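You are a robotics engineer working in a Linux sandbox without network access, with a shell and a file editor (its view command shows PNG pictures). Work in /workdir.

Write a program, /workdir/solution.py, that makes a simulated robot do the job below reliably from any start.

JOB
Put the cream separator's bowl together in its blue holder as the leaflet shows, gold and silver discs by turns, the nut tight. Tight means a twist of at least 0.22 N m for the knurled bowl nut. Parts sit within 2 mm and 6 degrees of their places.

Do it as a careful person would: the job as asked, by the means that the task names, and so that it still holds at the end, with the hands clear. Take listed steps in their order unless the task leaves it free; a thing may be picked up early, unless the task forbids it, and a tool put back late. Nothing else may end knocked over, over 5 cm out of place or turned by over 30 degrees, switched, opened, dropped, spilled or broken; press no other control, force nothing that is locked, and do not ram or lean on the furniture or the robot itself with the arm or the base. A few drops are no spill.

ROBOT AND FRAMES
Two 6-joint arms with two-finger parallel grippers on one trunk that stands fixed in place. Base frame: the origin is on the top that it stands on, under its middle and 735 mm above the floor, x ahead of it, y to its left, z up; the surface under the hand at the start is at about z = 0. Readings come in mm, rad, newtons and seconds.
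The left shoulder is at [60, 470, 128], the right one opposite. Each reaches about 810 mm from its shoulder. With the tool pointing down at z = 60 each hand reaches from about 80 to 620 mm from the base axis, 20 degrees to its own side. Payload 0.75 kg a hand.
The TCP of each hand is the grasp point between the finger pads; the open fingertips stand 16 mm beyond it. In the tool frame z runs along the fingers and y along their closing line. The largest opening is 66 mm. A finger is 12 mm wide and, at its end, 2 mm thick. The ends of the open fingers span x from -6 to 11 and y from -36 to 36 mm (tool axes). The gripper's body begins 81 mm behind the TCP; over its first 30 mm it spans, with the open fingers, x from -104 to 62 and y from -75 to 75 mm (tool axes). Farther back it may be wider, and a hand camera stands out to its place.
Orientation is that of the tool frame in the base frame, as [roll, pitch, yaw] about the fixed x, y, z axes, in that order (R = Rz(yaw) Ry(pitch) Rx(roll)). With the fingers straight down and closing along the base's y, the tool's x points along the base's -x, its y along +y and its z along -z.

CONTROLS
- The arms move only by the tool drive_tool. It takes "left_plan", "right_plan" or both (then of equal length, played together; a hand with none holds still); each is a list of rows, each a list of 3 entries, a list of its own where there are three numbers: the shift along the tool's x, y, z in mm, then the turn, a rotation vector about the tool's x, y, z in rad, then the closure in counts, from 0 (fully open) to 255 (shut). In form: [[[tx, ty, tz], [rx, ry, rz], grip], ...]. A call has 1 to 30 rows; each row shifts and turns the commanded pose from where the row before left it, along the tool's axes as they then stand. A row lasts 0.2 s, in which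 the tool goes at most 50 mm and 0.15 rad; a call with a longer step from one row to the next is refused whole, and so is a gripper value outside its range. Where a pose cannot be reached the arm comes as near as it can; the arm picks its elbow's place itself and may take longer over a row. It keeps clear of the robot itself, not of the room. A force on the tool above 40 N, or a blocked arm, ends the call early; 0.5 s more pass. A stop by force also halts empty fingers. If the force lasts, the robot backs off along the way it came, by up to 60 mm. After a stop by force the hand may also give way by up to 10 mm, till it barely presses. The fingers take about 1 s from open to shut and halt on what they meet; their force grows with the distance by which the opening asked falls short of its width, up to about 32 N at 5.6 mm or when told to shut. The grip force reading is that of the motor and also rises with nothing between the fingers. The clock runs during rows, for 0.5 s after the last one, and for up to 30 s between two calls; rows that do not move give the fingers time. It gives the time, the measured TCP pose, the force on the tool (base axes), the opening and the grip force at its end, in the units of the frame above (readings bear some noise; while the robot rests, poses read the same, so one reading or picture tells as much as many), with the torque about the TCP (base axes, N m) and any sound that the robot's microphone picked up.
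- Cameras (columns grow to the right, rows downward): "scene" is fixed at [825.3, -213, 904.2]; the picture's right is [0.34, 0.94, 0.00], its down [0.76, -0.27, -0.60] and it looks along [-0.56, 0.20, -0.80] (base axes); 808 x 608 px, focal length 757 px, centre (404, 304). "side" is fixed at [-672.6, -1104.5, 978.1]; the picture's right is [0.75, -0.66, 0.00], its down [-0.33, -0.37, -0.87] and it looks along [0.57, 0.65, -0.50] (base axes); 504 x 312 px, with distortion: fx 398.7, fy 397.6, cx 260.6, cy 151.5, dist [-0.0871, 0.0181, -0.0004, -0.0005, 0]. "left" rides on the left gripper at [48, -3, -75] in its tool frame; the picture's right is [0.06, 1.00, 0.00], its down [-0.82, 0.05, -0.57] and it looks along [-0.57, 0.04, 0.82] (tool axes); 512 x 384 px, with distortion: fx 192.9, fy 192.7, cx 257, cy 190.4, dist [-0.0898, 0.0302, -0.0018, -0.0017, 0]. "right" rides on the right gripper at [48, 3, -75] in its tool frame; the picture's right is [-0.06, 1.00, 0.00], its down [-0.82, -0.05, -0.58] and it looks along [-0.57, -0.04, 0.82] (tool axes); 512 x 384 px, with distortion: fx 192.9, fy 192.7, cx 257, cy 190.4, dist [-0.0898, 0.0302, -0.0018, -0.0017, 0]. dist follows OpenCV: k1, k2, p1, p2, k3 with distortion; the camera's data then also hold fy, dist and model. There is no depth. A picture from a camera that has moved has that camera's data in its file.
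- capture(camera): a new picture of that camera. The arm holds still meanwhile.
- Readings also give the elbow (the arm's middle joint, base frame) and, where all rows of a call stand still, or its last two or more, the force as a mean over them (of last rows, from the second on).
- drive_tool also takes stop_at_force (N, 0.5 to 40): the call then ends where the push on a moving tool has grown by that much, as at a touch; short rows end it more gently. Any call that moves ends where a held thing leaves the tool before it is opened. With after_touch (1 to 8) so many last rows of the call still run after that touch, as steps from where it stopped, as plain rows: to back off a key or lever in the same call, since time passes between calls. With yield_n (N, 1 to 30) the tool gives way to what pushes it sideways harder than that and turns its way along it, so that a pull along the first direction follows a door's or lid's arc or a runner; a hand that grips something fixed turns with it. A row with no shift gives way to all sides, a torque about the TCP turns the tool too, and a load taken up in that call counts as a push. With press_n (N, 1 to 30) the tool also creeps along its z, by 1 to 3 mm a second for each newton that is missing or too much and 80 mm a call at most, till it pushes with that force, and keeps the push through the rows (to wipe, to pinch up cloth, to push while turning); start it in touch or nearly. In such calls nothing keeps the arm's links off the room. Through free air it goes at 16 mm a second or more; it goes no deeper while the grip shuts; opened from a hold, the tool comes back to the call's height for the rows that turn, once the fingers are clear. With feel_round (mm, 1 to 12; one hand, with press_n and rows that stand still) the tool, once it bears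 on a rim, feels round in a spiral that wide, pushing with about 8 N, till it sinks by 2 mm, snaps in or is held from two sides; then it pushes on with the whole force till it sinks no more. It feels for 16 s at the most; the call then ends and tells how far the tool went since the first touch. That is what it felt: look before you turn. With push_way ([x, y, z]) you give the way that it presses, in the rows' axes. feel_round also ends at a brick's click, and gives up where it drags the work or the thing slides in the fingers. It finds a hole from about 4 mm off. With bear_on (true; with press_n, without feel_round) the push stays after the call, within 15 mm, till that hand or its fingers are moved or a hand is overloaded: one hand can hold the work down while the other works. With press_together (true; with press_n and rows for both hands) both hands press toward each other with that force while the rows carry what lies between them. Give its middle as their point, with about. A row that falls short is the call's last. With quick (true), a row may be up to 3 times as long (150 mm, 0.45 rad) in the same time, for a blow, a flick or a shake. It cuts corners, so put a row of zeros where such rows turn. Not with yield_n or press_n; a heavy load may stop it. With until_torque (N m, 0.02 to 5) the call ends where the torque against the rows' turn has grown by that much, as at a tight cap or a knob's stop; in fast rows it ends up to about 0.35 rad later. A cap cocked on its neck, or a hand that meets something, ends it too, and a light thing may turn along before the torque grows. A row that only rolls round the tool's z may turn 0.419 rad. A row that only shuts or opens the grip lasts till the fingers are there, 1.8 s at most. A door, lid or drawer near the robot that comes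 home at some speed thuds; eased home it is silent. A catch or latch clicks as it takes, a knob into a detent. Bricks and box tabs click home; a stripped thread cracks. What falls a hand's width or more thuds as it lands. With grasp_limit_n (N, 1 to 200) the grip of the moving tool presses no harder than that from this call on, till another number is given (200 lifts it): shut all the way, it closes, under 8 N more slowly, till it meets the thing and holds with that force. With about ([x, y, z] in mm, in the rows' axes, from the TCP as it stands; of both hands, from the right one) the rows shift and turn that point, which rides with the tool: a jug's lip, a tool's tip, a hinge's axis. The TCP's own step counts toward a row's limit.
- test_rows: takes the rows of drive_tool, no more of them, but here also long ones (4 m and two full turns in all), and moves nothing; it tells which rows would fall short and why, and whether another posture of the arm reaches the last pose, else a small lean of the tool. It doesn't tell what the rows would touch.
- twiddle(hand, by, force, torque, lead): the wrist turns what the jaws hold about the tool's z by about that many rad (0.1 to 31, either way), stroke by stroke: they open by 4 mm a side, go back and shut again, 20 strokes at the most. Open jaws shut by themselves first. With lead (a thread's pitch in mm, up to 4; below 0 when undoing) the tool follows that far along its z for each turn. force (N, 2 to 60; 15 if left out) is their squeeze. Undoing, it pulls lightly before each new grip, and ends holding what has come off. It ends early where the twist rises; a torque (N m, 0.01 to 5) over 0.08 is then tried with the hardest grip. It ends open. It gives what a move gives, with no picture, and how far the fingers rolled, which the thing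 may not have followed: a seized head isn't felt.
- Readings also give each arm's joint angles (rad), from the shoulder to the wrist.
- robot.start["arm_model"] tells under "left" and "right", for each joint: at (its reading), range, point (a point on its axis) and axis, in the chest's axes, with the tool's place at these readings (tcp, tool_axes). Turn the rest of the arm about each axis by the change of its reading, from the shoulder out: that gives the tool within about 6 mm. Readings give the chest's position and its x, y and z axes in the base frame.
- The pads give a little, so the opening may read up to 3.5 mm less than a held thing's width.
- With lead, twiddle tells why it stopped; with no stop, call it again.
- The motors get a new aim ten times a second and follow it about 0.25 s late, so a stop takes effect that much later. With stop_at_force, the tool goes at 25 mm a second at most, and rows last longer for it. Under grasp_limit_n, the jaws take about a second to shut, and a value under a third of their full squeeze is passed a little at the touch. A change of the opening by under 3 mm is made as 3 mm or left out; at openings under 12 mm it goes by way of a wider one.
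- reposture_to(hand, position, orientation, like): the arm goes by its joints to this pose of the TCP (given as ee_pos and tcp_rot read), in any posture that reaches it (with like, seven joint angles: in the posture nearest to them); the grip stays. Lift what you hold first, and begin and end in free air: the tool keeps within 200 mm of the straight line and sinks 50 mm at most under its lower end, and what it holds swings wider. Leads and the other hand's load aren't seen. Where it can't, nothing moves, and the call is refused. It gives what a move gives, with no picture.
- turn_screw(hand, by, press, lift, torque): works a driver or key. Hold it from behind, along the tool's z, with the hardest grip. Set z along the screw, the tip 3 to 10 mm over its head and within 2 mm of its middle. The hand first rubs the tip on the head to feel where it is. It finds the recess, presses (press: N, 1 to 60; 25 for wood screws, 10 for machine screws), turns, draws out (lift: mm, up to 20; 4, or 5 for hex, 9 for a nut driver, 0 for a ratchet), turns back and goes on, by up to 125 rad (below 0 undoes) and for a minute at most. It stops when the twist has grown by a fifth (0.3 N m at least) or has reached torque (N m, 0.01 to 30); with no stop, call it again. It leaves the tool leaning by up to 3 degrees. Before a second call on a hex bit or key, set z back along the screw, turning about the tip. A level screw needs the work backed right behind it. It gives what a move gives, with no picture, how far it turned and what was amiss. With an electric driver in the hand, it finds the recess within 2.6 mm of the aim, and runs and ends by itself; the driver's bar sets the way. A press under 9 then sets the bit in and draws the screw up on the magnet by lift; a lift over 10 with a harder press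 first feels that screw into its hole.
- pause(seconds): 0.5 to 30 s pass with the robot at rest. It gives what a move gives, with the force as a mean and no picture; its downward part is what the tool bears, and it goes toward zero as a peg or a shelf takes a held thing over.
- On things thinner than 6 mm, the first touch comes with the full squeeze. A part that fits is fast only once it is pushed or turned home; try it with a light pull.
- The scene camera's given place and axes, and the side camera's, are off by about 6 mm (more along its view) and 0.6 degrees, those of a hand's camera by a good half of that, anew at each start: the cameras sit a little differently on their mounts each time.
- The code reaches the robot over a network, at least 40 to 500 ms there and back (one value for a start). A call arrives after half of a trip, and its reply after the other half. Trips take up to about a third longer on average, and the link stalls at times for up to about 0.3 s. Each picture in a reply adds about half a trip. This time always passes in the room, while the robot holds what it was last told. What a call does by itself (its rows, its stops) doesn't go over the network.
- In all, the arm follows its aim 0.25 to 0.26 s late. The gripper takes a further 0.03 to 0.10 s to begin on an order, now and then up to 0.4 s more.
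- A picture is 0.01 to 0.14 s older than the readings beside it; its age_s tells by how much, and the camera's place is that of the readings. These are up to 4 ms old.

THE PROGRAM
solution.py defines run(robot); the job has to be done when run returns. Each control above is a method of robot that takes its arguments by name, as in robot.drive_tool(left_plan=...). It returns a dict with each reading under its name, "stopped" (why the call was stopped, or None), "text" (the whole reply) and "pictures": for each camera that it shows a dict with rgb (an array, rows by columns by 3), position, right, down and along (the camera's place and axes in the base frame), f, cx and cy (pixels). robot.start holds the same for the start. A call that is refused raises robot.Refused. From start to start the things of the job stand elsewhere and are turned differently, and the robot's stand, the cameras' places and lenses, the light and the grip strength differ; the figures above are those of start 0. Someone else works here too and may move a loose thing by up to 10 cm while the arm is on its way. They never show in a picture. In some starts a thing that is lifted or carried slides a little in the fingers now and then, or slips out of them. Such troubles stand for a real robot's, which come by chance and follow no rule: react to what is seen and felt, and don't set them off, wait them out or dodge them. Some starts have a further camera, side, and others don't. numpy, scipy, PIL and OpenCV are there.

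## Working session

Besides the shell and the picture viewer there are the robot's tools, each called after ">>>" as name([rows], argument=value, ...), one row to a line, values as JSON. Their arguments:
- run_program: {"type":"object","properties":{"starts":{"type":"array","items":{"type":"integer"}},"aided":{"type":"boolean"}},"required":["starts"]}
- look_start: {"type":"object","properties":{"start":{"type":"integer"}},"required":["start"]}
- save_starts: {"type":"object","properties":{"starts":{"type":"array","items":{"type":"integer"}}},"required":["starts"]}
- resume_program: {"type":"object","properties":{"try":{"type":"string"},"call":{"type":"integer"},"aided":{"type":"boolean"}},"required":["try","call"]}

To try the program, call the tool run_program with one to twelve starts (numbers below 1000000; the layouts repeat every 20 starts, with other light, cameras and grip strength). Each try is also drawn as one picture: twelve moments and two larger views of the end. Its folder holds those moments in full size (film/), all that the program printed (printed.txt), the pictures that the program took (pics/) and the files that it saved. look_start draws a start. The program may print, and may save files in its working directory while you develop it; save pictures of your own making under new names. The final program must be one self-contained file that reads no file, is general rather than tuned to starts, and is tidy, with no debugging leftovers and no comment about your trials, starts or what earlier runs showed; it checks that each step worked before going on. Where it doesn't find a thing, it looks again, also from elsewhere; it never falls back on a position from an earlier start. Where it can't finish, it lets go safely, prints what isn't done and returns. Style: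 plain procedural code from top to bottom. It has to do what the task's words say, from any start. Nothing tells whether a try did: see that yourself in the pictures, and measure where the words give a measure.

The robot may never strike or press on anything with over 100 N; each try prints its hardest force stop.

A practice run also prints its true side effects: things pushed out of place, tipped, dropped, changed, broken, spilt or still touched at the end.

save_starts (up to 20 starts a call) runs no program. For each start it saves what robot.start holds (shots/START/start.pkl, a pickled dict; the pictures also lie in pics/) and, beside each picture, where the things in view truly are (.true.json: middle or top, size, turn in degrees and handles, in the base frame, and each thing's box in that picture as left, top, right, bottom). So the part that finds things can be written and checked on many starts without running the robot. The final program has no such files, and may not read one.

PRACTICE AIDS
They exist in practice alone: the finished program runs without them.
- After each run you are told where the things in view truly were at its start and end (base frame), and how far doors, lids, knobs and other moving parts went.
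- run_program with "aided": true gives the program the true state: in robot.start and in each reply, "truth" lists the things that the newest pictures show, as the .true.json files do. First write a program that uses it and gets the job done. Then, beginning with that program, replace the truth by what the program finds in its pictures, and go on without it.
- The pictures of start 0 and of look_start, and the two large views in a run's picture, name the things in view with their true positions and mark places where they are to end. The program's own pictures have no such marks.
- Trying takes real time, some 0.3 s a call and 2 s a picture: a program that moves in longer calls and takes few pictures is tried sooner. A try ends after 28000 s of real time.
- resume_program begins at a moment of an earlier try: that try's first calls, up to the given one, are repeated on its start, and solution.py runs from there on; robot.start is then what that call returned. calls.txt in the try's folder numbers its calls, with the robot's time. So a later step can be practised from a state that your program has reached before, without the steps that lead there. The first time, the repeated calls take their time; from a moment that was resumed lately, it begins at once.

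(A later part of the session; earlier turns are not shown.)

```bash
cd /workdir; cat dev/parts/a_head.py dev/parts/b_vision.py
```

```text
"""Puts a cream separator's bowl together in its blue holder.

Lengths are in mm. The working frame has its origin on the table top under the holder's socket and
its axes along the parts board. Each arm is calibrated against that board through its hand camera,
and each part is measured in that camera before it is gripped, in the hand, and on its seat.
"""
import cv2
import numpy as np
from scipy.spatial.transform import Rotation

inv = np.linalg.inv
norm = np.linalg.norm
UP = np.array([0.0, 0.0, 1.0])
TOOL_DOWN = np.diag([-1.0, 1.0, -1.0])

# Half sections of the round parts, as (radius, height) from the underside round to the bore.
PROFILES = {
    "spindle": [(0, 11), (32.9, 11), (32.9, 19.1), (24.6, 19.1), (24.6, 23.4), (22.5, 25.1), (5.8, 25.1),
                (5.8, 107.5), (5, 109.2), (0, 109.2)],
    "ring": [(25, 0.7), (30, 0.7), (30, 4.7), (25, 4.7)],
    "distributor": [(6.1, 0), (24.2, 0), (24.2, 3.8), (14, 13.2), (10, 13.2), (10, 58.6), (9.1, 60.4), (6.1, 60.4)],
    "disc": [(10.3, 9), (25, 0), (25, 1.6), (15.1, 12.1), (10.3, 12.1)],
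    "top disc": [(10.2, 9), (25, 0), (25, 1.9), (14.9, 12), (14.9, 26.1), (10.2, 26.1)],
    "hood": [(6.1, 0), (30.5, 0), (30.5, 48.8), (20.1, 58.5), (20.1, 74.7), (6.1, 74.7)],
    "nut": [(5.8, 0), (10, 0), (10, 4), (16.4, 4), (16.4, 17.2), (5.8, 17.2)],
}
# The corners of a profile whose circles show as clear edges, and those by which a part is sought.
CREASES = {"spindle": (1, 2, 3, 4, 8), "ring": (1, 2, 3), "distributor": (2, 4, 6, 7), "disc": (2, 3, 4),
           "top disc": (2, 3, 4, 5), "hood": (1, 2, 3, 4, 5), "nut": (3, 4, 5)}
MARKS = {"ring": [(2, 3)], "top disc": [(2, 4, 5)], "spindle": [(2, 4)], "hood": [(4, 5)], "disc": [(2, 3, 4)],
         "distributor": [(2,), (6, 7)], "nut": [(4, 5)]}
FACES = {"ring": (2, 3), "top disc": (2, 3), "spindle": (2, 3), "hood": (4, 5), "disc": (2, 3),
         "distributor": (2, 3), "nut": (4, 5)}
NAMES = {("ring", "red"): "ring", ("top disc", "blue"): "top disc", ("spindle", "silver"): "spindle",
         ("hood", "silver"): "hood", ("disc", "gold"): "gold disc", ("disc", "silver"): "silver disc",
         ("distributor", "silver"): "distributor", ("nut", "gold"): "nut", ("nut", "silver"): "nut"}
KINDS = {name: kind for (kind, _), name in NAMES.items()}
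STANDING_HEIGHTS = {"ring": (19.0,), "top disc": (26.0, 9.0), "disc": (26.0, 9.0)}

# How a part is held: the height on it, its width there, the place on the pads (tool x and z), the squeeze.
GRIPS = {"spindle": (72, 12, 3.5, 6, 30), "ring": (2.7, 28, 3.5, 11.5, 8), "distributor": (48, 20, 3.5, 6, 20),
         "disc": (1, 50, 3.5, 12.5, 15), "top disc": (21, 30, 3.5, 11, 20), "hood": (68, 40, 3.5, 10, 25),
         "nut": (11.5, 33, 0.0, 8.5, 25)}
# The leaflet's steps: the part, and the height of its seat over the spindle's foot.
STEPS = [("spindle", 0.0), ("ring", 19.0), ("distributor", 24.7)]
STEPS += [(("gold disc", "silver disc")[k % 2], 30.2 + 4.47 * k) for k in range(8)]
STEPS += [("top disc", 66.0), ("hood", 23.8), ("nut", 98.5)]
# Heights over the spindle's foot: where a part first comes near something, and where it meets its fit.
ENTRIES = {"spindle": (11, 11), "ring": (95, 30), "distributor": (109, 109), "disc": (100, 76.5),
           "top disc": (100, 76.5), "hood": (70, 40), "nut": (109, 109)}
MOUTHS = {"disc": 9.0, "top disc": 9.0, "hood": 69.0}
FOOT_HALF, FOOT_HEIGHT, FOOT_CHAMFER, SPINDLE_STEP = 12.0, 11.0, 1.5, 25.1
# The nut: where it meets its thread, the wrist's stroke, the fingers' place and opening, the twists in N m.
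THREAD_START, STROKE, NUT_OFFSET, NUT_RISE, NUT_CLEARANCE = 108.5, 5.3, 1.0, 2.5, 52.0
SNUG_TWIST, TIGHT_TWIST, AIMED_TWIST = 0.14, 0.22, 0.34

# The parts board, the holder on it, and the slope behind it where the leaflet stands.
BOARD_TOP, SOCKET_TOP = 9.0, 39.0
BOARD_MIDDLE, BOARD_HALF = np.array([10.0, 0.0]), np.array([150.0, 440.0])
HOLDER_OUTLINES = [(55, 70, 23.5), (52, 67, 27.2), (26.5, 26.5, 39.2), (14.4, 14.4, 39.2)]
HOLDER_BLOCKS = HOLDER_OUTLINES[:3]
# The board's pegs, rails and nests: middle, half size and top.
FIXTURES = [(-50, -310, 4, 4, 17), (80, -275, 36, 15, 19), (80, -170, 16.5, 16.5, 17)]
FIXTURES += [(x, y, 11, 11, 37) for x in (-85, 5, 95) for y in (170, 255, 340)]
LEAFLET_FOOT, LEAFLET_SLOPE, LEAFLET_HALF = 190.0, 0.36, 300.0
# Where an arm looks for the holder, in the base frame: x, the distance from the middle, the heading.
FIRST_LOOKS = [(355, 170, 0.0), (330, 200, -0.6), (290, 170, 0.9), (370, 260, -0.3)]
# Where an arm looks over its side of the board: x, the distance from the middle, the heading.
SURVEYS = [[(130, 240, 0.2), (60, 330, 0.0), (0, 200, 0.0), (-70, 320, 0.0), (-120, 200, -0.1)],
           [(100, 400, 0.5), (100, 150, 0.6), (-20, 130, 1.0), (-130, 110, 0.9), (-130, 280, -1.0), (20, 330, -1.2)]]

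# Corners of a shut finger in the tool frame: both ends of its tip, its inner edge, its outer edge.
FINGER = np.array([[8.4, 0.5, 16.9], [-1.2, 0.0, 15.6], [-20.1, 5.3, -35.1], [16.1, 19.5, -23.8]])
FINGER_OUTLINE = np.array([[8.4, 0.5, 16.9], [15, 17, -19], [15, 90, -19], [-30, 90, -60], [-30, 8, -62],
                           [-1.2, 0.0, 15.6]])
# Boxes round a shut finger and round the gripper's body, each by two opposite corners.
FINGER_BOXES = np.array([[[-6, 0, 6], [11, 5, 16.5]], [[-10, 0, -8], [13, 12, 6]], [[-18, 0, -26], [17, 22, -8]],
                         [[-30, 0, -81], [25, 42, -26]]])
BODY_BOXES = np.array([[[-104, -75, -111], [62, 75, -81]], [[-115, -80, -200], [70, 80, -111]],
                       [[35, -20, -81], [62, 20, -65]]])
FULL_OPENING, FINGERTIP, PAD_GIVE = 66.0, 16.3, 0.6

JOINTS = [0, 1, 3, 4, 5, 6]
# How far each joint trails its aim, and the least turn that is worth asking of it.
JOINT_PLAY = np.array([5.5, 10, 7, 1.5, 2, 4]) / 1000
JOINT_STILL = np.array([0.3, 0.3, 0.4, 0.8, 0.8, 3]) / 1000
TRAVEL_HEIGHT = 150.0
# What is unknown about an arm: its joints' zeros, its stand's place and its camera's place.
ARM_SPREAD = np.array([0.025, 0.012, 0.015, 0.045, 0.04, 0.045, 20, 20, 4, 0.005, 0.005, 0.04,
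                       2.5, 2.5, 4.5, 0.006, 0.006, 0.006])
SIGHT_SPREAD = np.array([0.2, 0.2, 0.2, 0.001, 0.001, 0.001])


class Trouble(Exception):
    """A step that cannot be done."""


# ---------------------------------------------------------------- poses

def turn(vector):
    return cv2.Rodrigues(np.asarray(vector, float))[0]


def turn_of(matrix):
    return Rotation.from_matrix(matrix).as_rotvec()


def pose(place, axes=np.eye(3)):
    result = np.eye(4)
    result[:3, :3], result[:3, 3] = axes, place
    return result


def squared(axes):
    u, _, vt = np.linalg.svd(np.asarray(axes, float))
    return u @ vt


def twist(six):
    return pose(six[:3], turn(six[3:]))


def twist_of(frame):
    return np.r_[frame[:3, 3], turn_of(frame[:3, :3])]


def carry(frame, points):
    return points @ frame[:3, :3].T + frame[:3, 3]


def lean_of(frame):
    return np.arccos(np.clip(frame[2, 2], -1, 1))


def turn_between(a, b):
    axis = np.cross(a, b)
    return turn(axis / max(norm(axis), 1e-9) * np.arctan2(norm(axis), a @ b))


def hand_axes(heading, tilt):
    """Fingers down and leaning by tilt toward the heading, the camera on the other side."""
    return turn(heading * UP) @ turn([0, -tilt, 0]) @ TOOL_DOWN


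def heading_of(hand):
    return np.arctan2(-hand[0, 1], hand[1, 1])


def raised(frame, height):
    return pose(height * UP) @ frame


def wrapped(angle, period=2 * np.pi):
    return (angle + period / 2) % period - period / 2


def slopes(function, at, step=1e-3):
    base = function(at)
    return base, np.stack([(function(at + step * e) - base) / step for e in np.eye(len(at))], -1)


# ---------------------------------------------------------------- the arms' geometry

def given_camera(pic):
    return pose(pic["position"], squared(np.array([pic["right"], pic["down"], pic["along"]]).T))


def given_tool(reply, name):
    return pose(reply[name + "_ee_pos"], Rotation.from_euler("xyz", reply[name + "_tcp_rot"]).as_matrix())


def make_arm(start, name):
    model = start["arm_model"][name]
    chest = np.array([0, 0, start["chest position"][2]])
    axes = np.array(model["axis"])[JOINTS]
    mount = inv(given_tool(start, name)) @ given_camera(start["pictures"][name])
    arm = {"name": name, "at": np.array(model["at"])[JOINTS], "range": np.array(model["range"])[JOINTS],
           "axis": axes / norm(axes, axis=1)[:, None], "point": np.array(model["point"])[JOINTS] + chest,
           "home": pose(model["tcp"] + chest, squared(np.array(model["tool_axes"]).T)),
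           "mount": mount, "mount_errors": [], "lens": mount, "stand": np.eye(4), "shift": np.eye(4),
           "errors": np.zeros(len(ARM_SPREAD)), "doubt": np.eye(len(ARM_SPREAD)), "sights": [],
           "q": np.array(model["at"])[JOINTS], "lag": np.zeros(6), "play": JOINT_PLAY.copy(),
           "grip": 0, "held": None}
    take_readings(arm, start)
    return arm


def forward(arm, q):
    """The tool's pose as the robot reckons it, and how it changes with each joint."""
    frame, axes, points = np.eye(4), [], []
    for axis, point, angle in zip(arm["axis"], arm["point"], q - arm["at"]):
        axes.append(frame[:3, :3] @ axis)
        points.append(carry(frame, point))
        swing = turn(axis * angle)
        frame = frame @ pose(point - swing @ point, swing)
    frame = frame @ arm["home"]
    return frame, np.vstack([np.cross(axes, frame[:3, 3] - np.array(points)).T, np.array(axes).T])


def inverse(arm, goal, q):
    weights = np.array([1, 1, 1, 200, 200, 200.0])
    for _ in range(40):
        frame, jacobian = forward(arm, q)
        miss = weights * np.r_[goal[:3, 3] - frame[:3, 3], turn_of(goal[:3, :3] @ frame[:3, :3].T)]
        if norm(miss) < 0.005:
            return q
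        jacobian = jacobian * weights[:, None]
        step = np.linalg.solve(jacobian.T @ jacobian + np.eye(6), jacobian.T @ miss)
        q = q + step * min(1, 0.4 / np.abs(step).max())
    return None


def take_readings(arm, reply):
    arm["read"] = given_tool(reply, arm["name"])
    arm["width"], arm["push"] = reply[arm["name"] + "_width"], reply[arm["name"] + "_ft_force"][2]
    bias = twist(np.mean(arm["mount_errors"], axis=0)) if arm["mount_errors"] else np.eye(4)
    angles = np.array(reply[arm["name"] + "_joint angles"])[JOINTS]
    refined = inverse(arm, arm["read"] @ bias, angles)
    arm["q"] = angles if refined is None else refined


def camera_at(arm, q, errors):
    e = errors * ARM_SPREAD
    return twist(e[6:12]) @ arm["stand"] @ forward(arm, q + e[:6])[0] @ arm["mount"] @ twist(e[12:])


def hand_at(arm):
    """Where the hand truly is."""
    return arm["shift"] @ camera_at(arm, arm["q"], arm["errors"]) @ inv(arm["lens"])


def joints_for(arm, hand, q):
    """The joint readings at which the hand truly has this pose, or None if it is out of reach."""
    e = arm["errors"] * ARM_SPREAD
    camera = inv(arm["shift"] @ twist(e[6:12]) @ arm["stand"]) @ hand @ arm["lens"]
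    q = inverse(arm, camera @ inv(arm["mount"] @ twist(e[12:])), q + e[:6])
    if q is None:
        return None
    q = q - e[:6]
    inside = np.all(q > arm["range"][:, 0] + 0.05) and np.all(q < arm["range"][:, 1] - 0.05)
    return q if inside and q[2] > 0.42 else None


def shoulder_of(arm):
    return carry(twist((arm["errors"] * ARM_SPREAD)[6:12]) @ arm["stand"], arm["point"][1])


def heading_to(arm, place):
    way = place[:2] - shoulder_of(arm)[:2]
    return np.arctan2(way[1], way[0])


def posture_for(arm, hand):
    """Like joints_for, from a plain posture that points at the pose."""
    heading = heading_to(arm, hand[:3, 3])
    roll = wrapped(heading_of(hand) - heading)
    sign = arm["axis"][0, 2]
    return joints_for(arm, hand, np.array([sign * heading, 0.3, 1.2, 0.0, 1.5, -sign * roll]))


# ---------------------------------------------------------------- edges of the models

def radius_of(kind):
    return max(radius for radius, _ in PROFILES[kind])


def height_of(kind):
    return max(height for _, height in PROFILES[kind])


def line(a, b, spacing):
    a, b = np.asarray(a, float), np.asarray(b, float)
    count = max(1, round(norm(b - a) / spacing))
    along = (np.arange(count)[:, None] + 0.5) / count
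    return np.hstack([a + along * (b - a), np.tile((b - a) / norm(b - a), (count, 1))])


def circle(radius, height):
    count = int(np.clip(3 * radius, 24, 64))
    cos, sin = np.cos(np.arange(count) * 2 * np.pi / count), np.sin(np.arange(count) * 2 * np.pi / count)
    return np.c_[radius * cos, radius * sin, np.full(count, height), -sin, cos, np.zeros(count)]


def rectangle(half_x, half_y, height, spacing):
    corners = [(half_x, half_y, height), (-half_x, half_y, height), (-half_x, -half_y, height),
               (half_x, -half_y, height)]
    return np.vstack([line(corners[k - 1], corners[k], spacing) for k in range(4)])


def carry_edges(frame, edges):
    """Edges are rows of a point and the direction of the edge there."""
    return np.hstack([carry(frame, edges[:, :3]), edges[:, 3:] @ frame[:3, :3].T])


def block_hides(block, points, eye):
    corner = np.array(block) - 0.05
    way = eye - points + 1e-9
    low, high = (corner * [-1, -1, 0] - points) / way, (corner - points) / way
    enter, leave = np.minimum(low, high).max(1), np.maximum(low, high).min(1)
    return (leave > enter) & (leave > 0) & (enter < 1)


def part_hides(kind, frame, points, eye):
    profile = PROFILES[kind]
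    points, eye = carry(inv(frame), points), carry(inv(frame), eye)
    length = norm(eye - points, axis=1)
    way = (eye - points) / length[:, None]
    hidden = np.zeros(len(points), bool)
    for (r0, z0), (r1, z1) in zip(profile, profile[1:] + profile[:1]):
        if z0 == z1:
            t = (z0 - points[:, 2]) / (way[:, 2] + 1e-12)
            radius = norm(points[:, :2] + t[:, None] * way[:, :2], axis=1)
            hidden |= (t > 0.3) & (t < length) & (radius > min(r0, r1)) & (radius < max(r0, r1))
        elif r0 or r1:
            slope = (r1 - r0) / (z1 - z0)
            radius, widening = r0 + slope * (points[:, 2] - z0), slope * way[:, 2]
            a = (way[:, :2] ** 2).sum(1) - widening ** 2 + 1e-12
            b = (points[:, :2] * way[:, :2]).sum(1) - radius * widening
            square = b * b - a * ((points[:, :2] ** 2).sum(1) - radius ** 2)
            for sign in (-1, 1):
                t = (sign * np.sqrt(np.maximum(square, 0)) - b) / a
                z = points[:, 2] + t * way[:, 2]
                hidden |= (square > 0) & (t > 0.3) & (t < length) & (z > min(z0, z1)) & (z < max(z0, z1))
    return hidden


def part_edges(kind, frame, eye):
    """The circles and outlines of a part that an eye sees, in the part's own frame."""
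    profile = PROFILES[kind]
    edges = [circle(*profile[k]) for k in CREASES[kind]]
    x, y, z = carry(inv(frame), eye)
    for (r0, z0), (r1, z1) in zip(profile, profile[1:]):
        cos = (r0 + (r1 - r0) * (z - z0) / (z1 - z0)) / max(np.hypot(x, y), 1e-6) if z1 - z0 > 4 else 1
        if abs(cos) < 1:
            for angle in np.arctan2(y, x) + np.arccos(cos) * np.array([-1, 1]):
                out = np.array([np.cos(angle), np.sin(angle), 0])
                edges.append(line(r0 * out + z0 * UP, r1 * out + z1 * UP, 2.5))
    edges = np.vstack(edges)
    return edges[~part_hides(kind, np.eye(4), edges[:, :3], np.array([x, y, z]))]


def unhidden(edges, frame, eye, things):
    """Leaves out the edges that lie behind the holder or behind one of the things."""
    points = carry(frame, edges[:, :3])
    hidden = np.zeros(len(points), bool)
    for block in HOLDER_BLOCKS:
        hidden |= block_hides(block, points, eye)
    rays = (points - eye) / norm(points - eye, axis=1)[:, None]
    for kind, place in things:
        radius, height = radius_of(kind), height_of(kind)
        near = norm(np.cross(carry(place, height / 2 * UP) - eye, rays), axis=1) < np.hypot(radius, height / 2)
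        if near.any():
            hidden[near] |= part_hides(kind, place, points[near], eye)
    return edges[~hidden]


def board_edges(eye, things):
    edges = [rectangle(*outline, 3.0) for outline in HOLDER_OUTLINES]
    edges.append(rectangle(*BOARD_HALF, BOARD_TOP, 8.0) + np.r_[BOARD_MIDDLE, 0, 0, 0, 0])
    return unhidden(np.vstack(edges), np.eye(4), eye, things)


def finger_points(points, width, side):
    return (points + [0, width / 2, 0]) * [1, side, 1]


def finger_edges(width):
    edges = []
    for side in (-1, 1):
        a, b, c, d = finger_points(FINGER, width, side)
        edges += [line(0.85 * a + 0.15 * b, 0.15 * a + 0.85 * b, 0.9), line(0.97 * b + 0.03 * c, c, 2.0),
                  line(0.94 * a + 0.06 * d, d, 1.8)]
    return np.vstack(edges)


# ---------------------------------------------------------------- fitting models to pictures

def project(pic, points):
    depth = np.maximum(points[..., 2], 1.0)
    x, y = np.clip(points[..., 0] / depth, -4, 4), np.clip(points[..., 1] / depth, -4, 4)
    k1, k2, p1, p2, k3 = map(float, pic.get("dist", np.zeros(5)))
    r2 = x * x + y * y
    scale = 1 + r2 * (k1 + r2 * (k2 + r2 * k3))
    return np.stack([pic["f"] * (x * scale + 2 * p1 * x * y + p2 * (r2 + 2 * x * x)) + pic["cx"],
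                     pic.get("fy", pic["f"]) * (y * scale + p1 * (r2 + 2 * y * y) + 2 * p2 * x * y) + pic["cy"]], -1)


def on_plane(pic, pixels, height):
    """Where the rays through these pixels meet a level plane."""
    lens = np.array([[pic["f"], 0, pic["cx"]], [0, pic.get("fy", pic["f"]), pic["cy"]], [0, 0, 1]])
    flat = cv2.undistortPoints(np.array(pixels, float).reshape(-1, 1, 2), lens,
                               np.array(pic.get("dist", np.zeros(5)), float)).reshape(-1, 2)
    rays = np.c_[flat, np.ones(len(flat))] @ pic["pose"][:3, :3].T
    eye = pic["pose"][:3, 3]
    return eye + rays * ((height - eye[2]) / np.minimum(rays[:, 2:], -1e-3))


def in_picture(pic, points, directions):
    """Pixels and edge normals of points in the camera's frame, and whether each can be seen."""
    pixels = project(pic, points)
    along = project(pic, points + 0.1 * directions) - pixels
    along /= norm(along, axis=-1, keepdims=True) + 1e-12
    rows, columns = pic["clear"].shape
    clear = pic["clear"][np.clip(pixels[..., 1] + 0.5, 0, rows - 1).astype(int),
                         np.clip(pixels[..., 0] + 0.5, 0, columns - 1).astype(int)]
    return pixels, np.stack([-along[..., 1], along[..., 0]], -1), clear & (points[..., 2] > 10)


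def prepare(pic, frame, outlines=()):
    """A picture with its camera's pose, ready for fitting; outlines are pixels to be left out."""
    covered = np.zeros(pic["rgb"].shape[:2], np.uint8)
    for outline in outlines:
        cv2.fillPoly(covered, [np.clip(outline, -4000, 4000).round().astype(np.int32)], 1)
    covered[[0, -1]] = covered[:, [0, -1]] = 1
    tones = 0.5 * pic["rgb"].astype(np.float32) + 45 * np.log(pic["rgb"].astype(np.float32) + 30)
    return dict(pic, pose=frame, clear=cv2.dilate(covered, np.ones((7, 7), np.uint8)) == 0,
                tones=cv2.GaussianBlur(tones, (0, 0), 0.7), maps={})


def red_only(pic):
    """The picture with no edges but those of red things."""
    red, green, blue = np.moveaxis(pic["rgb"].astype(np.float32), 2, 0)
    redness = cv2.GaussianBlur(np.maximum(0.9 * red - np.maximum(green, blue), 0), (0, 0), 0.7)
    return dict(pic, tones=np.dstack([redness, 0 * red, 0 * red]), maps={})


def sample(image, pixels):
    grid = pixels.reshape(len(pixels), -1, 2).astype(np.float32)
    values = cv2.remap(image, grid[..., 0], grid[..., 1], cv2.INTER_CUBIC, borderMode=cv2.BORDER_REPLICATE)
    return values.reshape(pixels.shape[:-1] + (3,))


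def edge_maps(pic, blur):
    """How clearly each pixel lies on an edge, in hundredths, for each of eight directions of the normal."""
    if blur not in pic["maps"]:
        smooth = cv2.GaussianBlur(pic["tones"], (0, 0), 0.8)
        gx, gy = cv2.Sobel(smooth, cv2.CV_32F, 1, 0) / 8, cv2.Sobel(smooth, cv2.CV_32F, 0, 1) / 8
        normals = np.float32([(np.cos(k * np.pi / 8), np.sin(k * np.pi / 8)) for k in range(8)])
        slope = [norm(gx * cos + gy * sin, axis=2) for cos, sin in normals]
        maps = (cv2.GaussianBlur(np.clip((slope[k] - slope[k - 4]) / 7, -0.6, 1), (0, 0), blur) for k in range(8))
        pic["maps"][blur] = np.stack([np.round(100 * one).astype(np.int8) for one in maps])
    return pic["maps"][blur]


def shifted(frame, shifts):
    frames = np.tile(frame, (len(shifts), 1, 1))
    frames[:, :3, 3] += shifts
    return frames


def scan(pic, edges, frames, blur):
    """For each of these poses of the edges: their summed match with the picture, and how many are in view."""
    maps, edges = edge_maps(pic, blur), edges.astype(np.float32)
    totals, counts = [], []
    for chunk in np.array_split(frames, 1 + len(frames) * len(edges) // 30000):
        chunk = (inv(pic["pose"]) @ chunk).astype(np.float32)
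        axes = chunk[:, :3, :3].transpose(0, 2, 1)
        pixels, normals, clear = in_picture(pic, edges[:, :3] @ axes + chunk[:, None, :3, 3], edges[:, 3:] @ axes)
        sector = np.round(np.arctan2(normals[..., 1], normals[..., 0]) * 8 / np.pi).astype(int) % 8
        cell = np.where(clear[..., None], pixels + 0.5, 0).astype(int)
        totals.append((maps[sector, cell[..., 1], cell[..., 0]] * clear).sum(1) / 100)
        counts.append(clear.sum(1))
    return np.concatenate(totals), np.concatenate(counts)


def nearest_edges(pic, pixels, normals, reach):
    """How far along each normal the picture has an edge, and how clear that edge is."""
    steps = np.arange(-reach - 1, reach + 1.01, 0.5)
    rays = pixels[:, None] + steps[:, None] * normals[:, None]
    tones = sum(sample(pic["tones"], rays + side * normals[:, None, ::-1] * [1, -1]) for side in (-1, 0, 1)) / 3
    slope, steps = norm(tones[:, 2:] - tones[:, :-2], axis=2), steps[1:-1]
    peak = (slope[:, 1:-1] >= slope[:, :-2]) & (slope[:, 1:-1] > slope[:, 2:])
    merit = peak * np.minimum(slope[:, 1:-1], 20) * np.exp(-(steps[1:-1] / reach) ** 2)
    best, rows = merit.argmax(1) + 1, np.arange(len(pixels))
    before, top, after = slope[rows, best - 1], slope[rows, best], slope[rows, best + 1]
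    offset = steps[best] + np.clip(0.25 * (before - after) / np.minimum(before - 2 * top + after, -1e-6), -0.5, 0.5)
    return offset, np.clip((top - 3) / 8, 0, 1) * peak.any(1)


def fit(pics, edges_seen, placed, start, reaches=(4, 3, 2, 2, 1.5, 1.5)):
    """Fits the pose placed(u) of a model to pictures; u is expected to be about 0 +- 1.

    Gives u, the information that the pictures hold about it, the share of the model's edges in view
    that were found, and their number.
    """
    u = np.array(start, float)
    for reach in reaches:
        frame, rows, offsets, trust = placed(u), [], [], []
        for pic in pics:
            edges = edges_seen(frame, pic["pose"][:3, 3])
            view = inv(pic["pose"])
            pixels, normals, clear = in_picture(pic, *np.hsplit(carry_edges(view @ frame, edges), 2))
            if clear.any():
                points, normals = edges[clear, :3], normals[clear]
                offset, clarity = nearest_edges(pic, pixels[clear], normals, reach)
                rows.append(slopes(lambda v: (project(pic, carry(view @ placed(v), points)) * normals).sum(1), u)[1])
                offsets.append(offset)
                trust.append(clarity)
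        if not rows:
            return u, np.zeros((len(u), len(u))), 0.0, 0
        rows, offsets, trust, step = np.vstack(rows), np.concatenate(offsets), np.concatenate(trust), 0 * u
        for _ in range(5):
            weights = trust / (1 + ((offsets - rows @ step) / (0.25 * reach)) ** 2) / (0.5 * reach) ** 2
            information = rows.T @ (weights[:, None] * rows)
            step = np.linalg.solve(information + np.eye(len(u)), rows.T @ (weights * offsets) - u)
        u = u + step
    return u, information, np.mean(trust * (np.abs(offsets - rows @ step) < 0.8)), len(offsets)


def grid(*axes):
    return np.stack(np.meshgrid(*axes, indexing="ij"), -1).reshape(-1, len(axes))


def span(half, step):
    count = int(half / step)
    return step * np.arange(-count, count + 1)


# ---------------------------------------------------------------- calibration

def locate_fingers(arm, pics):
    """Finds where the hand camera sits relative to the fingers, which it has in view."""
    pics = [prepare(pic, np.eye(4)) for pic in pics]
    edges, spread = finger_edges(arm["width"]), ARM_SPREAD[12:]
    shifts = grid(span(8, 1), span(8, 1), span(14, 2))
    best = shifts[np.argmax(sum(scan(pic, edges, shifted(inv(arm["mount"]), -shifts), 1.0)[0] for pic in pics))]
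    u, _, support, _ = fit(pics, lambda frame, eye: edges, lambda v: inv(arm["mount"] @ twist(v * spread)),
                           np.r_[best, 0, 0, 0] / spread)
    if support < 0.6:
        raise Trouble(f"the {arm['name']} fingers were not found in their camera")
    arm["lens"] = arm["mount"] @ twist(u * spread)


def calibrate(arm):
    """Fits the arm's errors to all the camera poses that were measured on the board."""
    errors = arm["errors"]
    for _ in range(3 if len(arm["sights"]) < 6 else 1):
        information, pull = np.eye(len(errors)), -errors
        for q, camera, root in arm["sights"]:
            miss, rows = slopes(lambda e: root @ twist_of(inv(camera) @ camera_at(arm, q, e)), errors)
            weight = 1 / (1 + miss @ miss / 30)
            information, pull = information + weight * rows.T @ rows, pull - weight * rows.T @ miss
        errors = errors + np.linalg.solve(information, pull)
    arm["errors"], arm["doubt"] = errors, inv(information)


def find_camera(arm, pic, things):
    """Measures the camera's pose on the board and the holder. Gives None if they do not show well."""
    guess = pic["pose"]
    _, rows = slopes(lambda e: twist_of(inv(guess) @ camera_at(arm, arm["q"], e)), arm["errors"])
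    root = np.linalg.cholesky(rows @ arm["doubt"] @ rows.T + np.diag(2 * SIGHT_SPREAD) ** 2)
    edges = board_edges(guess[:3, 3], things)

    def placed(u):
        return guess @ inv(twist(root @ u)) @ inv(guess)

    starts, reaches = [np.zeros(6)], (3, 2, 1.5, 1.5)
    if norm(root[:3]) + 200 * norm(root[3:]) > 4:
        steps = span(1.5 * norm(root[:3]) + 10, 3)
        shifts = grid(steps, steps, [0.0])
        tries = []
        for u in np.random.default_rng(0).normal(size=(24, 6)):
            totals, counts = scan(pic, edges[::4], shifted(placed(u), shifts), 2.0)
            scores = totals / (counts + 20)
            moved = pose(shifts[scores.argmax()]) @ placed(u)
            tries.append((scores.max(), np.linalg.solve(root, twist_of(inv(guess) @ inv(moved) @ guess))))
        starts = [u for _, u in sorted(tries, key=lambda t: -t[0])[:4]]
        reaches = (8, 6, 4, 3, 2, 2, 1.5, 1.5)
    u, information, support, count = max((fit([pic], lambda frame, eye: edges, placed, u, reaches) for u in starts),
                                         key=lambda result: result[2])
    if support < 0.5 or count < 60:
        return None
    scatter = root @ inv(information / 4 + 1e-3 * np.eye(6)) @ root.T + np.diag(SIGHT_SPREAD) ** 2
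    return guess @ twist(root @ u), np.linalg.cholesky(inv(scatter)).T, support, count
```

```bash
cd /workdir; cat dev/parts/c_motion.py dev/parts/d_look.py
```

```text
# ---------------------------------------------------------------- room for the hand

def skin(kind):
    corners = np.array(PROFILES[kind], float)
    rims = np.vstack([np.linspace(a, b, 2 + int(norm(b - a) / 8)) for a, b in zip(corners, corners[1:])])
    return np.vstack([circle(radius, height)[::2, :3] for radius, height in rims])


def things_in(cell, without=None):
    return [(part["kind"], part["frame"]) for part in cell["parts"] if part is not without]


def obstacles(cell, without=None):
    """Points on all that stands on the board, leaving out one part and the fixture that it stands on."""
    points = [rectangle(*block, 6.0)[:, :3] for block in HOLDER_BLOCKS]
    for x, y, half_x, half_y, top in FIXTURES:
        if without is None or without["frame"][2, 3] > 30 or norm(without["frame"][:2, 3] - [x, y]) > 12:
            points.append(rectangle(half_x, half_y, top, 6.0)[:, :3] + [x, y, 0])
    return np.vstack(points + [carry(frame, skin(kind)) for kind, frame in things_in(cell, without)])


def hand_boxes(width):
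    fingers = [np.sort(finger_points(FINGER_BOXES, width, side), axis=1) for side in (-1, 1)]
    return np.vstack(fingers + [BODY_BOXES])


def hand_corners(hand, width):
    return carry(hand, np.vstack([grid(*box.T) for box in hand_boxes(width)]))


def room_for(hand, width, points):
    """How far the hand at this pose is from the points and from the leaflet."""
    boxes, points = hand_boxes(width)[:, :, None], carry(inv(hand), points)
    gaps = np.maximum(np.maximum(boxes[:, 0] - points, points - boxes[:, 1]), 0)
    x, y, z = hand_corners(hand, width).T
    to_leaflet = np.maximum(LEAFLET_FOOT + LEAFLET_SLOPE * z - x, np.abs(y) - LEAFLET_HALF)
    return min(norm(gaps, axis=2).min(), to_leaflet.min())


# ---------------------------------------------------------------- moving

def play(cell, arm, rows, **options):
    """Runs rows, and sees that they ran as meant and that the hand still has its load. Gives the last reply."""
    for first in range(0, len(rows), 30):
        reply = cell["robot"].drive_tool(**{arm["name"] + "_plan": rows[first:first + 30]}, **options)
        take_readings(arm, reply)
        if reply["stopped"]:
            take_readings(arm, cell["robot"].pause(seconds=1.5))
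            arm["lag"] = np.zeros(6)
        part = arm["held"]
        if part and arm["width"] < 0.72 * GRIPS[part["kind"]][1]:
            part["frame"], arm["held"] = hand_at(arm) @ part["in hand"], None
            raise forget(cell, part, "is not in the hand")
        if reply["stopped"] and not ("until_torque" in options and "torque" in reply["stopped"]):
            raise Trouble(f"the {arm['name']} hand was stopped")
    return reply


def drive(cell, arm, path, pace):
    """Moves through these joint angles, leading each joint by the play that its friction gives it."""
    lag, aims = arm["lag"], [arm["q"] + arm["lag"]]
    for before, after in zip([arm["q"]] + path, path):
        lag = np.where(np.abs(after - before) > JOINT_STILL, np.sign(after - before) * arm["play"], lag)
        aims.append(after + lag)
    frames = [forward(arm, q)[0] for q in aims]
    steps = np.array([twist_of(inv(a) @ b) for a, b in zip(frames, frames[1:])])
    lengths = np.r_[0, np.cumsum(np.maximum(norm(steps[:, :3], axis=1) / pace, norm(steps[:, 3:], axis=1) / 0.13))]
    count = int(np.ceil(lengths[-1] + min(2, lengths[-1]) + 1e-6))
    shares = np.minimum(np.minimum(np.arange(count, 0, -1), np.arange(1, count + 1)), 3)
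    marks = np.r_[0, np.cumsum(shares)] / shares.sum() * lengths[-1]
    frames = [forward(arm, q)[0] for q in np.array([np.interp(marks, lengths, q) for q in np.transpose(aims)]).T]
    steps = [twist_of(inv(a) @ b).tolist() for a, b in zip(frames, frames[1:])]
    rows = [[step[:3], step[3:], arm["grip"]] for step in steps + [[0.0] * 6]]
    play(cell, arm, rows)
    arm["lag"] = np.clip(aims[-1] - arm["q"], -arm["play"], arm["play"])


def ease(cell, arm, shift, pace=4.0):
    """Shifts the hand without turning it, which the arm does more smoothly. Learns the first joint's play."""
    q, lag, play_now = arm["q"], arm["lag"], arm["play"][0]
    goal = joints_for(arm, pose(shift) @ hand_at(arm), q)
    if goal is None:
        raise Trouble(f"the {arm['name']} hand cannot reach its goal")
    swing = goal[0] - q[0]
    lead = np.sign(swing) * play_now - lag[0] if abs(swing) > 2 * JOINT_STILL[0] else 0.0
    step = carry(inv(forward(arm, q)[0]), forward(arm, goal + lead * np.eye(6)[0])[0][:3, 3])
    aim = inverse(arm, forward(arm, q + lag)[0] @ pose(step), q)
    count = 1 + int(norm(step) / pace)
    rows = [[(step / count).tolist(), [0, 0, 0], arm["grip"]]] * count + [[[0, 0, 0], [0, 0, 0], arm["grip"]]]
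    if aim is None:
        raise Trouble(f"the {arm['name']} hand cannot reach its goal")
    play(cell, arm, rows)
    arm["lag"] = aim - arm["q"]
    behind, moved = np.sign(swing) * arm["lag"][0], np.sign(swing) * (arm["q"][0] - q[0])
    if lead and (moved > 0.001 or behind > play_now):
        if abs(lead) > play_now:
            arm["play"][0] = np.clip(play_now + 0.4 * (behind - play_now), 0.002, 0.01)
        arm["lag"][0] = np.sign(swing) * arm["play"][0]
    arm["lag"][0] = np.clip(arm["lag"][0], -arm["play"][0], arm["play"][0])


def drop_if_stuck(arm, shift):
    """How far a shift lowers the hand if the shoulder, having to turn back for it, stays where it is."""
    jacobian = forward(arm, arm["q"])[1]
    change = np.linalg.lstsq(jacobian, np.r_[shift, 0, 0, 0], rcond=None)[0]
    change[1] *= change[1] * arm["lag"][1] > 0
    return -jacobian[2] @ change


def sink(cell, arm, way_to_goal, up=UP, stride=3.0, slack=0.2):
    """Comes down a line in short steps and steers as it goes, till it is there or something holds the hand up.

    The arm's joints keep turning one way all the while, so their friction does not throw the hand aside.
    """
    gains, least_push = [], arm["push"]
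    while len(gains) < 60:
        way, before = way_to_goal(), hand_at(arm)[:3, 3]
        depth = -way @ up
        if depth < 0.7:
            return
        step, aside = min(depth, stride), way + depth * up
        aside *= 0.8 * max(0, 1 - slack / (norm(aside) + 1e-9))
        outward = turn(heading_to(arm, before) * UP) @ [1.0, 0, 0]
        excess = aside @ outward - np.clip(aside @ outward, -0.5 * step, 0.35 * step)
        shift = aside - excess * outward - step * up
        share = max(0.5, min(1, min(depth + 0.7, 1.5 * stride) / max(drop_if_stuck(arm, shift), 1e-6)))
        ease(cell, arm, share * shift, 2.0)
        gains.append((share * step, (before - hand_at(arm)[:3, 3]) @ up))
        asked, made = np.sum(gains[-6:], axis=0)
        least_push = min(least_push, arm["push"])
        bears = arm["push"] > least_push + 10 and gains[-1][1] < 0.4 * gains[-1][0]
        note("   .", way_to_goal(), arm["push"] - least_push, share)
        if bears or asked - made > 10 or (len(gains) > 5 and made < 0.5):
            return


def straight(arm, start, goal, q):
    """Joint angles along a straight line, the hand turning the way that its wrist allows."""
    rolls = [wrapped(heading_of(end) - heading_to(arm, end[:3, 3])) for end in (start, goal)]
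    first, last = [heading_to(arm, end[:3, 3]) + roll for end, roll in zip((start, goal), rolls)]
    lean = turn(-first * UP) @ start[:3, :3]
    change = turn_of(lean.T @ turn(-last * UP) @ goal[:3, :3])
    count = 1 + int(max(norm(goal[:3, 3] - start[:3, 3]) / 8, abs(last - first) / 0.05, norm(change) / 0.05))
    path = []
    for t in np.arange(1, count + 1) / count:
        axes = turn((first + t * (last - first)) * UP) @ lean @ turn(t * change)
        q = joints_for(arm, pose(start[:3, 3] + t * (goal[:3, 3] - start[:3, 3]), axes), q)
        if q is None:
            return None
        path.append(q)
    return path


def path_through(arm, frames):
    path = [arm["q"]]
    for start, goal in zip([hand_at(arm)] + frames, frames):
        piece = straight(arm, start, goal, path[-1])
        if piece is None:
            return None
        path += piece
    return path[1:]


def move(cell, arm, goal, pace=20.0):
    path = path_through(arm, [goal])
    if path is None:
        raise Trouble(f"the {arm['name']} hand cannot reach its goal")
    drive(cell, arm, path, pace)


def lowest_point(arm, hand):
    points = [hand_corners(hand, arm["width"])]
    if arm["held"]:
        points.append(carry(hand @ arm["held"]["in hand"], skin(arm["held"]["kind"])))
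    return np.vstack(points)[:, 2].min()


def within_reach(arm, hand):
    """The pose itself, or else the nearest one toward the shoulder that the arm reaches."""
    inward = turn(heading_to(arm, hand[:3, 3]) * UP) @ [-1.0, 0, 0]
    for back in range(0, 200, 10):
        if posture_for(arm, raised(pose(back * inward) @ hand, 4)) is not None:
            return pose(back * inward) @ hand
    return hand


def above(arm, hand):
    """The pose over this one from which the hand and its load pass over everything."""
    return within_reach(arm, raised(hand, max(0, TRAVEL_HEIGHT - lowest_point(arm, hand))))


def travel(cell, arm, goal):
    """Up, across and down to the goal."""
    corners = [above(arm, hand_at(arm)), above(arm, goal), goal]
    path = path_through(arm, corners)
    if path is None:
        path = path_through(arm, [corners[0], above(arm, rest_pose(arm))] + corners[1:])
    if path is None:
        raise Trouble(f"the {arm['name']} hand has no way to its goal")
    drive(cell, arm, path, 28.0 if arm["held"] else 45.0)


def rest_pose(arm):
    shoulder = shoulder_of(arm)
    place = np.array([shoulder[0] + 230, shoulder[1] - np.sign(shoulder[1]) * 60, 220])
    return pose(place, hand_axes(heading_to(arm, place), 0.0))


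def rest(cell, arm):
    if norm(hand_at(arm)[:3, 3] - rest_pose(arm)[:3, 3]) > 30:
        travel(cell, arm, rest_pose(arm))


def open_to(cell, arm, width, **options):
    """Moves the fingers. The joints are slackened first, or the fingers' shake would let them slip on."""
    q, lag = arm["q"], arm["lag"]
    change = -0.7 * np.r_[lag[:3], 0, -lag[1] - lag[2], 0]
    step = carry(inv(forward(arm, q + lag)[0]), forward(arm, q + lag + change)[0][:3, 3])
    rows = [[(step / 2).tolist(), [0, 0, 0], arm["grip"]]] * 2 + [[[0, 0, 0], [0, 0, 0], arm["grip"]]]
    arm["grip"] = int(np.clip(round(255 * (1 - width / FULL_OPENING)), 0, 255))
    play(cell, arm, rows + [[[0, 0, 0], [0, 0, 0], arm["grip"]]] * 3, **options)
    arm["lag"] = np.clip(lag + change + q - arm["q"], -arm["play"], arm["play"])
    note("  shake", forward(arm, arm["q"])[0][:3, 3] - forward(arm, q)[0][:3, 3], lag[:3] * 1000, arm["width"])


# ---------------------------------------------------------------- looking

def view_of(arm, shot):
    """A hand camera's picture, with the camera where the arm's calibration puts it."""
    tool = given_camera(shot) @ inv(arm["mount"])
    arm["mount_errors"].append(twist_of(inv(arm["read"]) @ tool))
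    arm["q"] = inverse(arm, tool, arm["q"])
    outlines = [project(shot, carry(inv(arm["lens"]), finger_points(FINGER_OUTLINE, arm["width"], side)))
                for side in (-1, 1)]
    return prepare(shot, camera_at(arm, arm["q"], arm["errors"]), outlines)


def take_bearing(cell, arm, pic):
    """Corrects the picture's pose, and the arm's calibration, by the board and the holder in it."""
    if arm["held"]:
        arm["held"]["frame"] = pic["pose"] @ inv(arm["lens"]) @ arm["held"]["in hand"]
    found = find_camera(arm, pic, things_in(cell))
    arm["shift"] = np.eye(4)
    if found:
        pic["pose"] = found[0]
        if not arm["held"] and len(arm["sights"]) < 24:
            arm["sights"].append((arm["q"], found[0], found[1]))
            calibrate(arm)
        arm["shift"] = pic["pose"] @ inv(camera_at(arm, arm["q"], arm["errors"]))
    return found is not None


def capture(cell, arm):
    return cell["robot"].capture(camera=arm["name"])["pictures"][arm["name"]]


def look(cell, arm):
    pic = view_of(arm, capture(cell, arm))
    take_bearing(cell, arm, pic)
    return dict(pic, q=arm["q"])


def blue_patches(shot):
    """The middles of blue patches that may be the holder, in the base frame, for several degrees of blueness."""
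    red, green, blue = np.moveaxis(cv2.GaussianBlur(shot["rgb"].astype(np.float32), (0, 0), 1.5) + 10, 2, 0)
    middles = []
    for excess in (0.3, 0.15, 0.5, 0.07, 0.03):
        mask = (blue > (1 + excess) * red) & (blue > (1 + excess / 3) * green)
        count, labels = cv2.connectedComponents(mask.astype(np.uint8))
        for label in np.flatnonzero(np.bincount(labels.ravel(), minlength=count)[1:] > 300) + 1:
            points = on_plane(dict(shot, pose=given_camera(shot)), np.argwhere(labels == label)[:, ::-1], 25.0)
            middle, size, _ = cv2.minAreaRect(points[:, :2].astype(np.float32))
            is_new = all(norm(np.subtract(middle, other[:2])) > 6 for other in middles)
            if 70 < min(size) and max(size) < 220 and norm(middle) < 520 and is_new:
                middles.append(np.r_[middle, 0])
    return middles


def find_holder(cell, arm):
    """Ties the arm to the working frame. Gives False if the holder is not in view."""
    shot = capture(cell, arm)
    for middle in blue_patches(shot):
        arm["stand"] = pose(-middle)
        if take_bearing(cell, arm, view_of(arm, shot)):
            return True
    arm["stand"] = np.eye(4)
    return False


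def get_bearings(cell, arm):
    """Finds the fingers and the holder in the arm's camera."""
    locate_fingers(arm, [cell["robot"].start["pictures"][arm["name"]]])
    side = np.sign(arm["point"][1, 1])
    for x, y, heading in FIRST_LOOKS:
        posture = posture_for(arm, pose([x, side * y, 255], hand_axes(-side * heading, 0.0)))
        drive(cell, arm, list(np.linspace(arm["q"], posture, 8)[1:]), 40.0)
        if find_holder(cell, arm):
            return
    raise Trouble(f"the holder was not found by the {arm['name']} camera")


def study_holder(cell, arm, lift):
    """Looks at the holder from several sides, which calibrates the arm where it matters most."""
    heading, pics = heading_to(arm, np.zeros(3)), []
    for back, height, roll, tilt in [(60, 200, 0.0, 0.25), (50, 165, 0.7, 0.3), (110, 165, -0.1, 0.55),
                                     (40, 165, -0.7, 0.3)]:
        place = turn(heading * UP) @ [-back, 0, height + lift]
        travel(cell, arm, within_reach(arm, pose(place, hand_axes(heading + roll, tilt))))
        pics.append(look(cell, arm))
    return pics


def survey(cell, arm, places):
    """Pictures of the arm's side of the board from these places: x, distance from the middle, heading."""
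    side, pics = np.sign(arm["point"][1, 1]), []
    for x, y, heading in places:
        travel(cell, arm, within_reach(arm, pose([x, side * y, 210], hand_axes(-side * heading, 0.0))))
        pics.append(look(cell, arm))
    return pics
```

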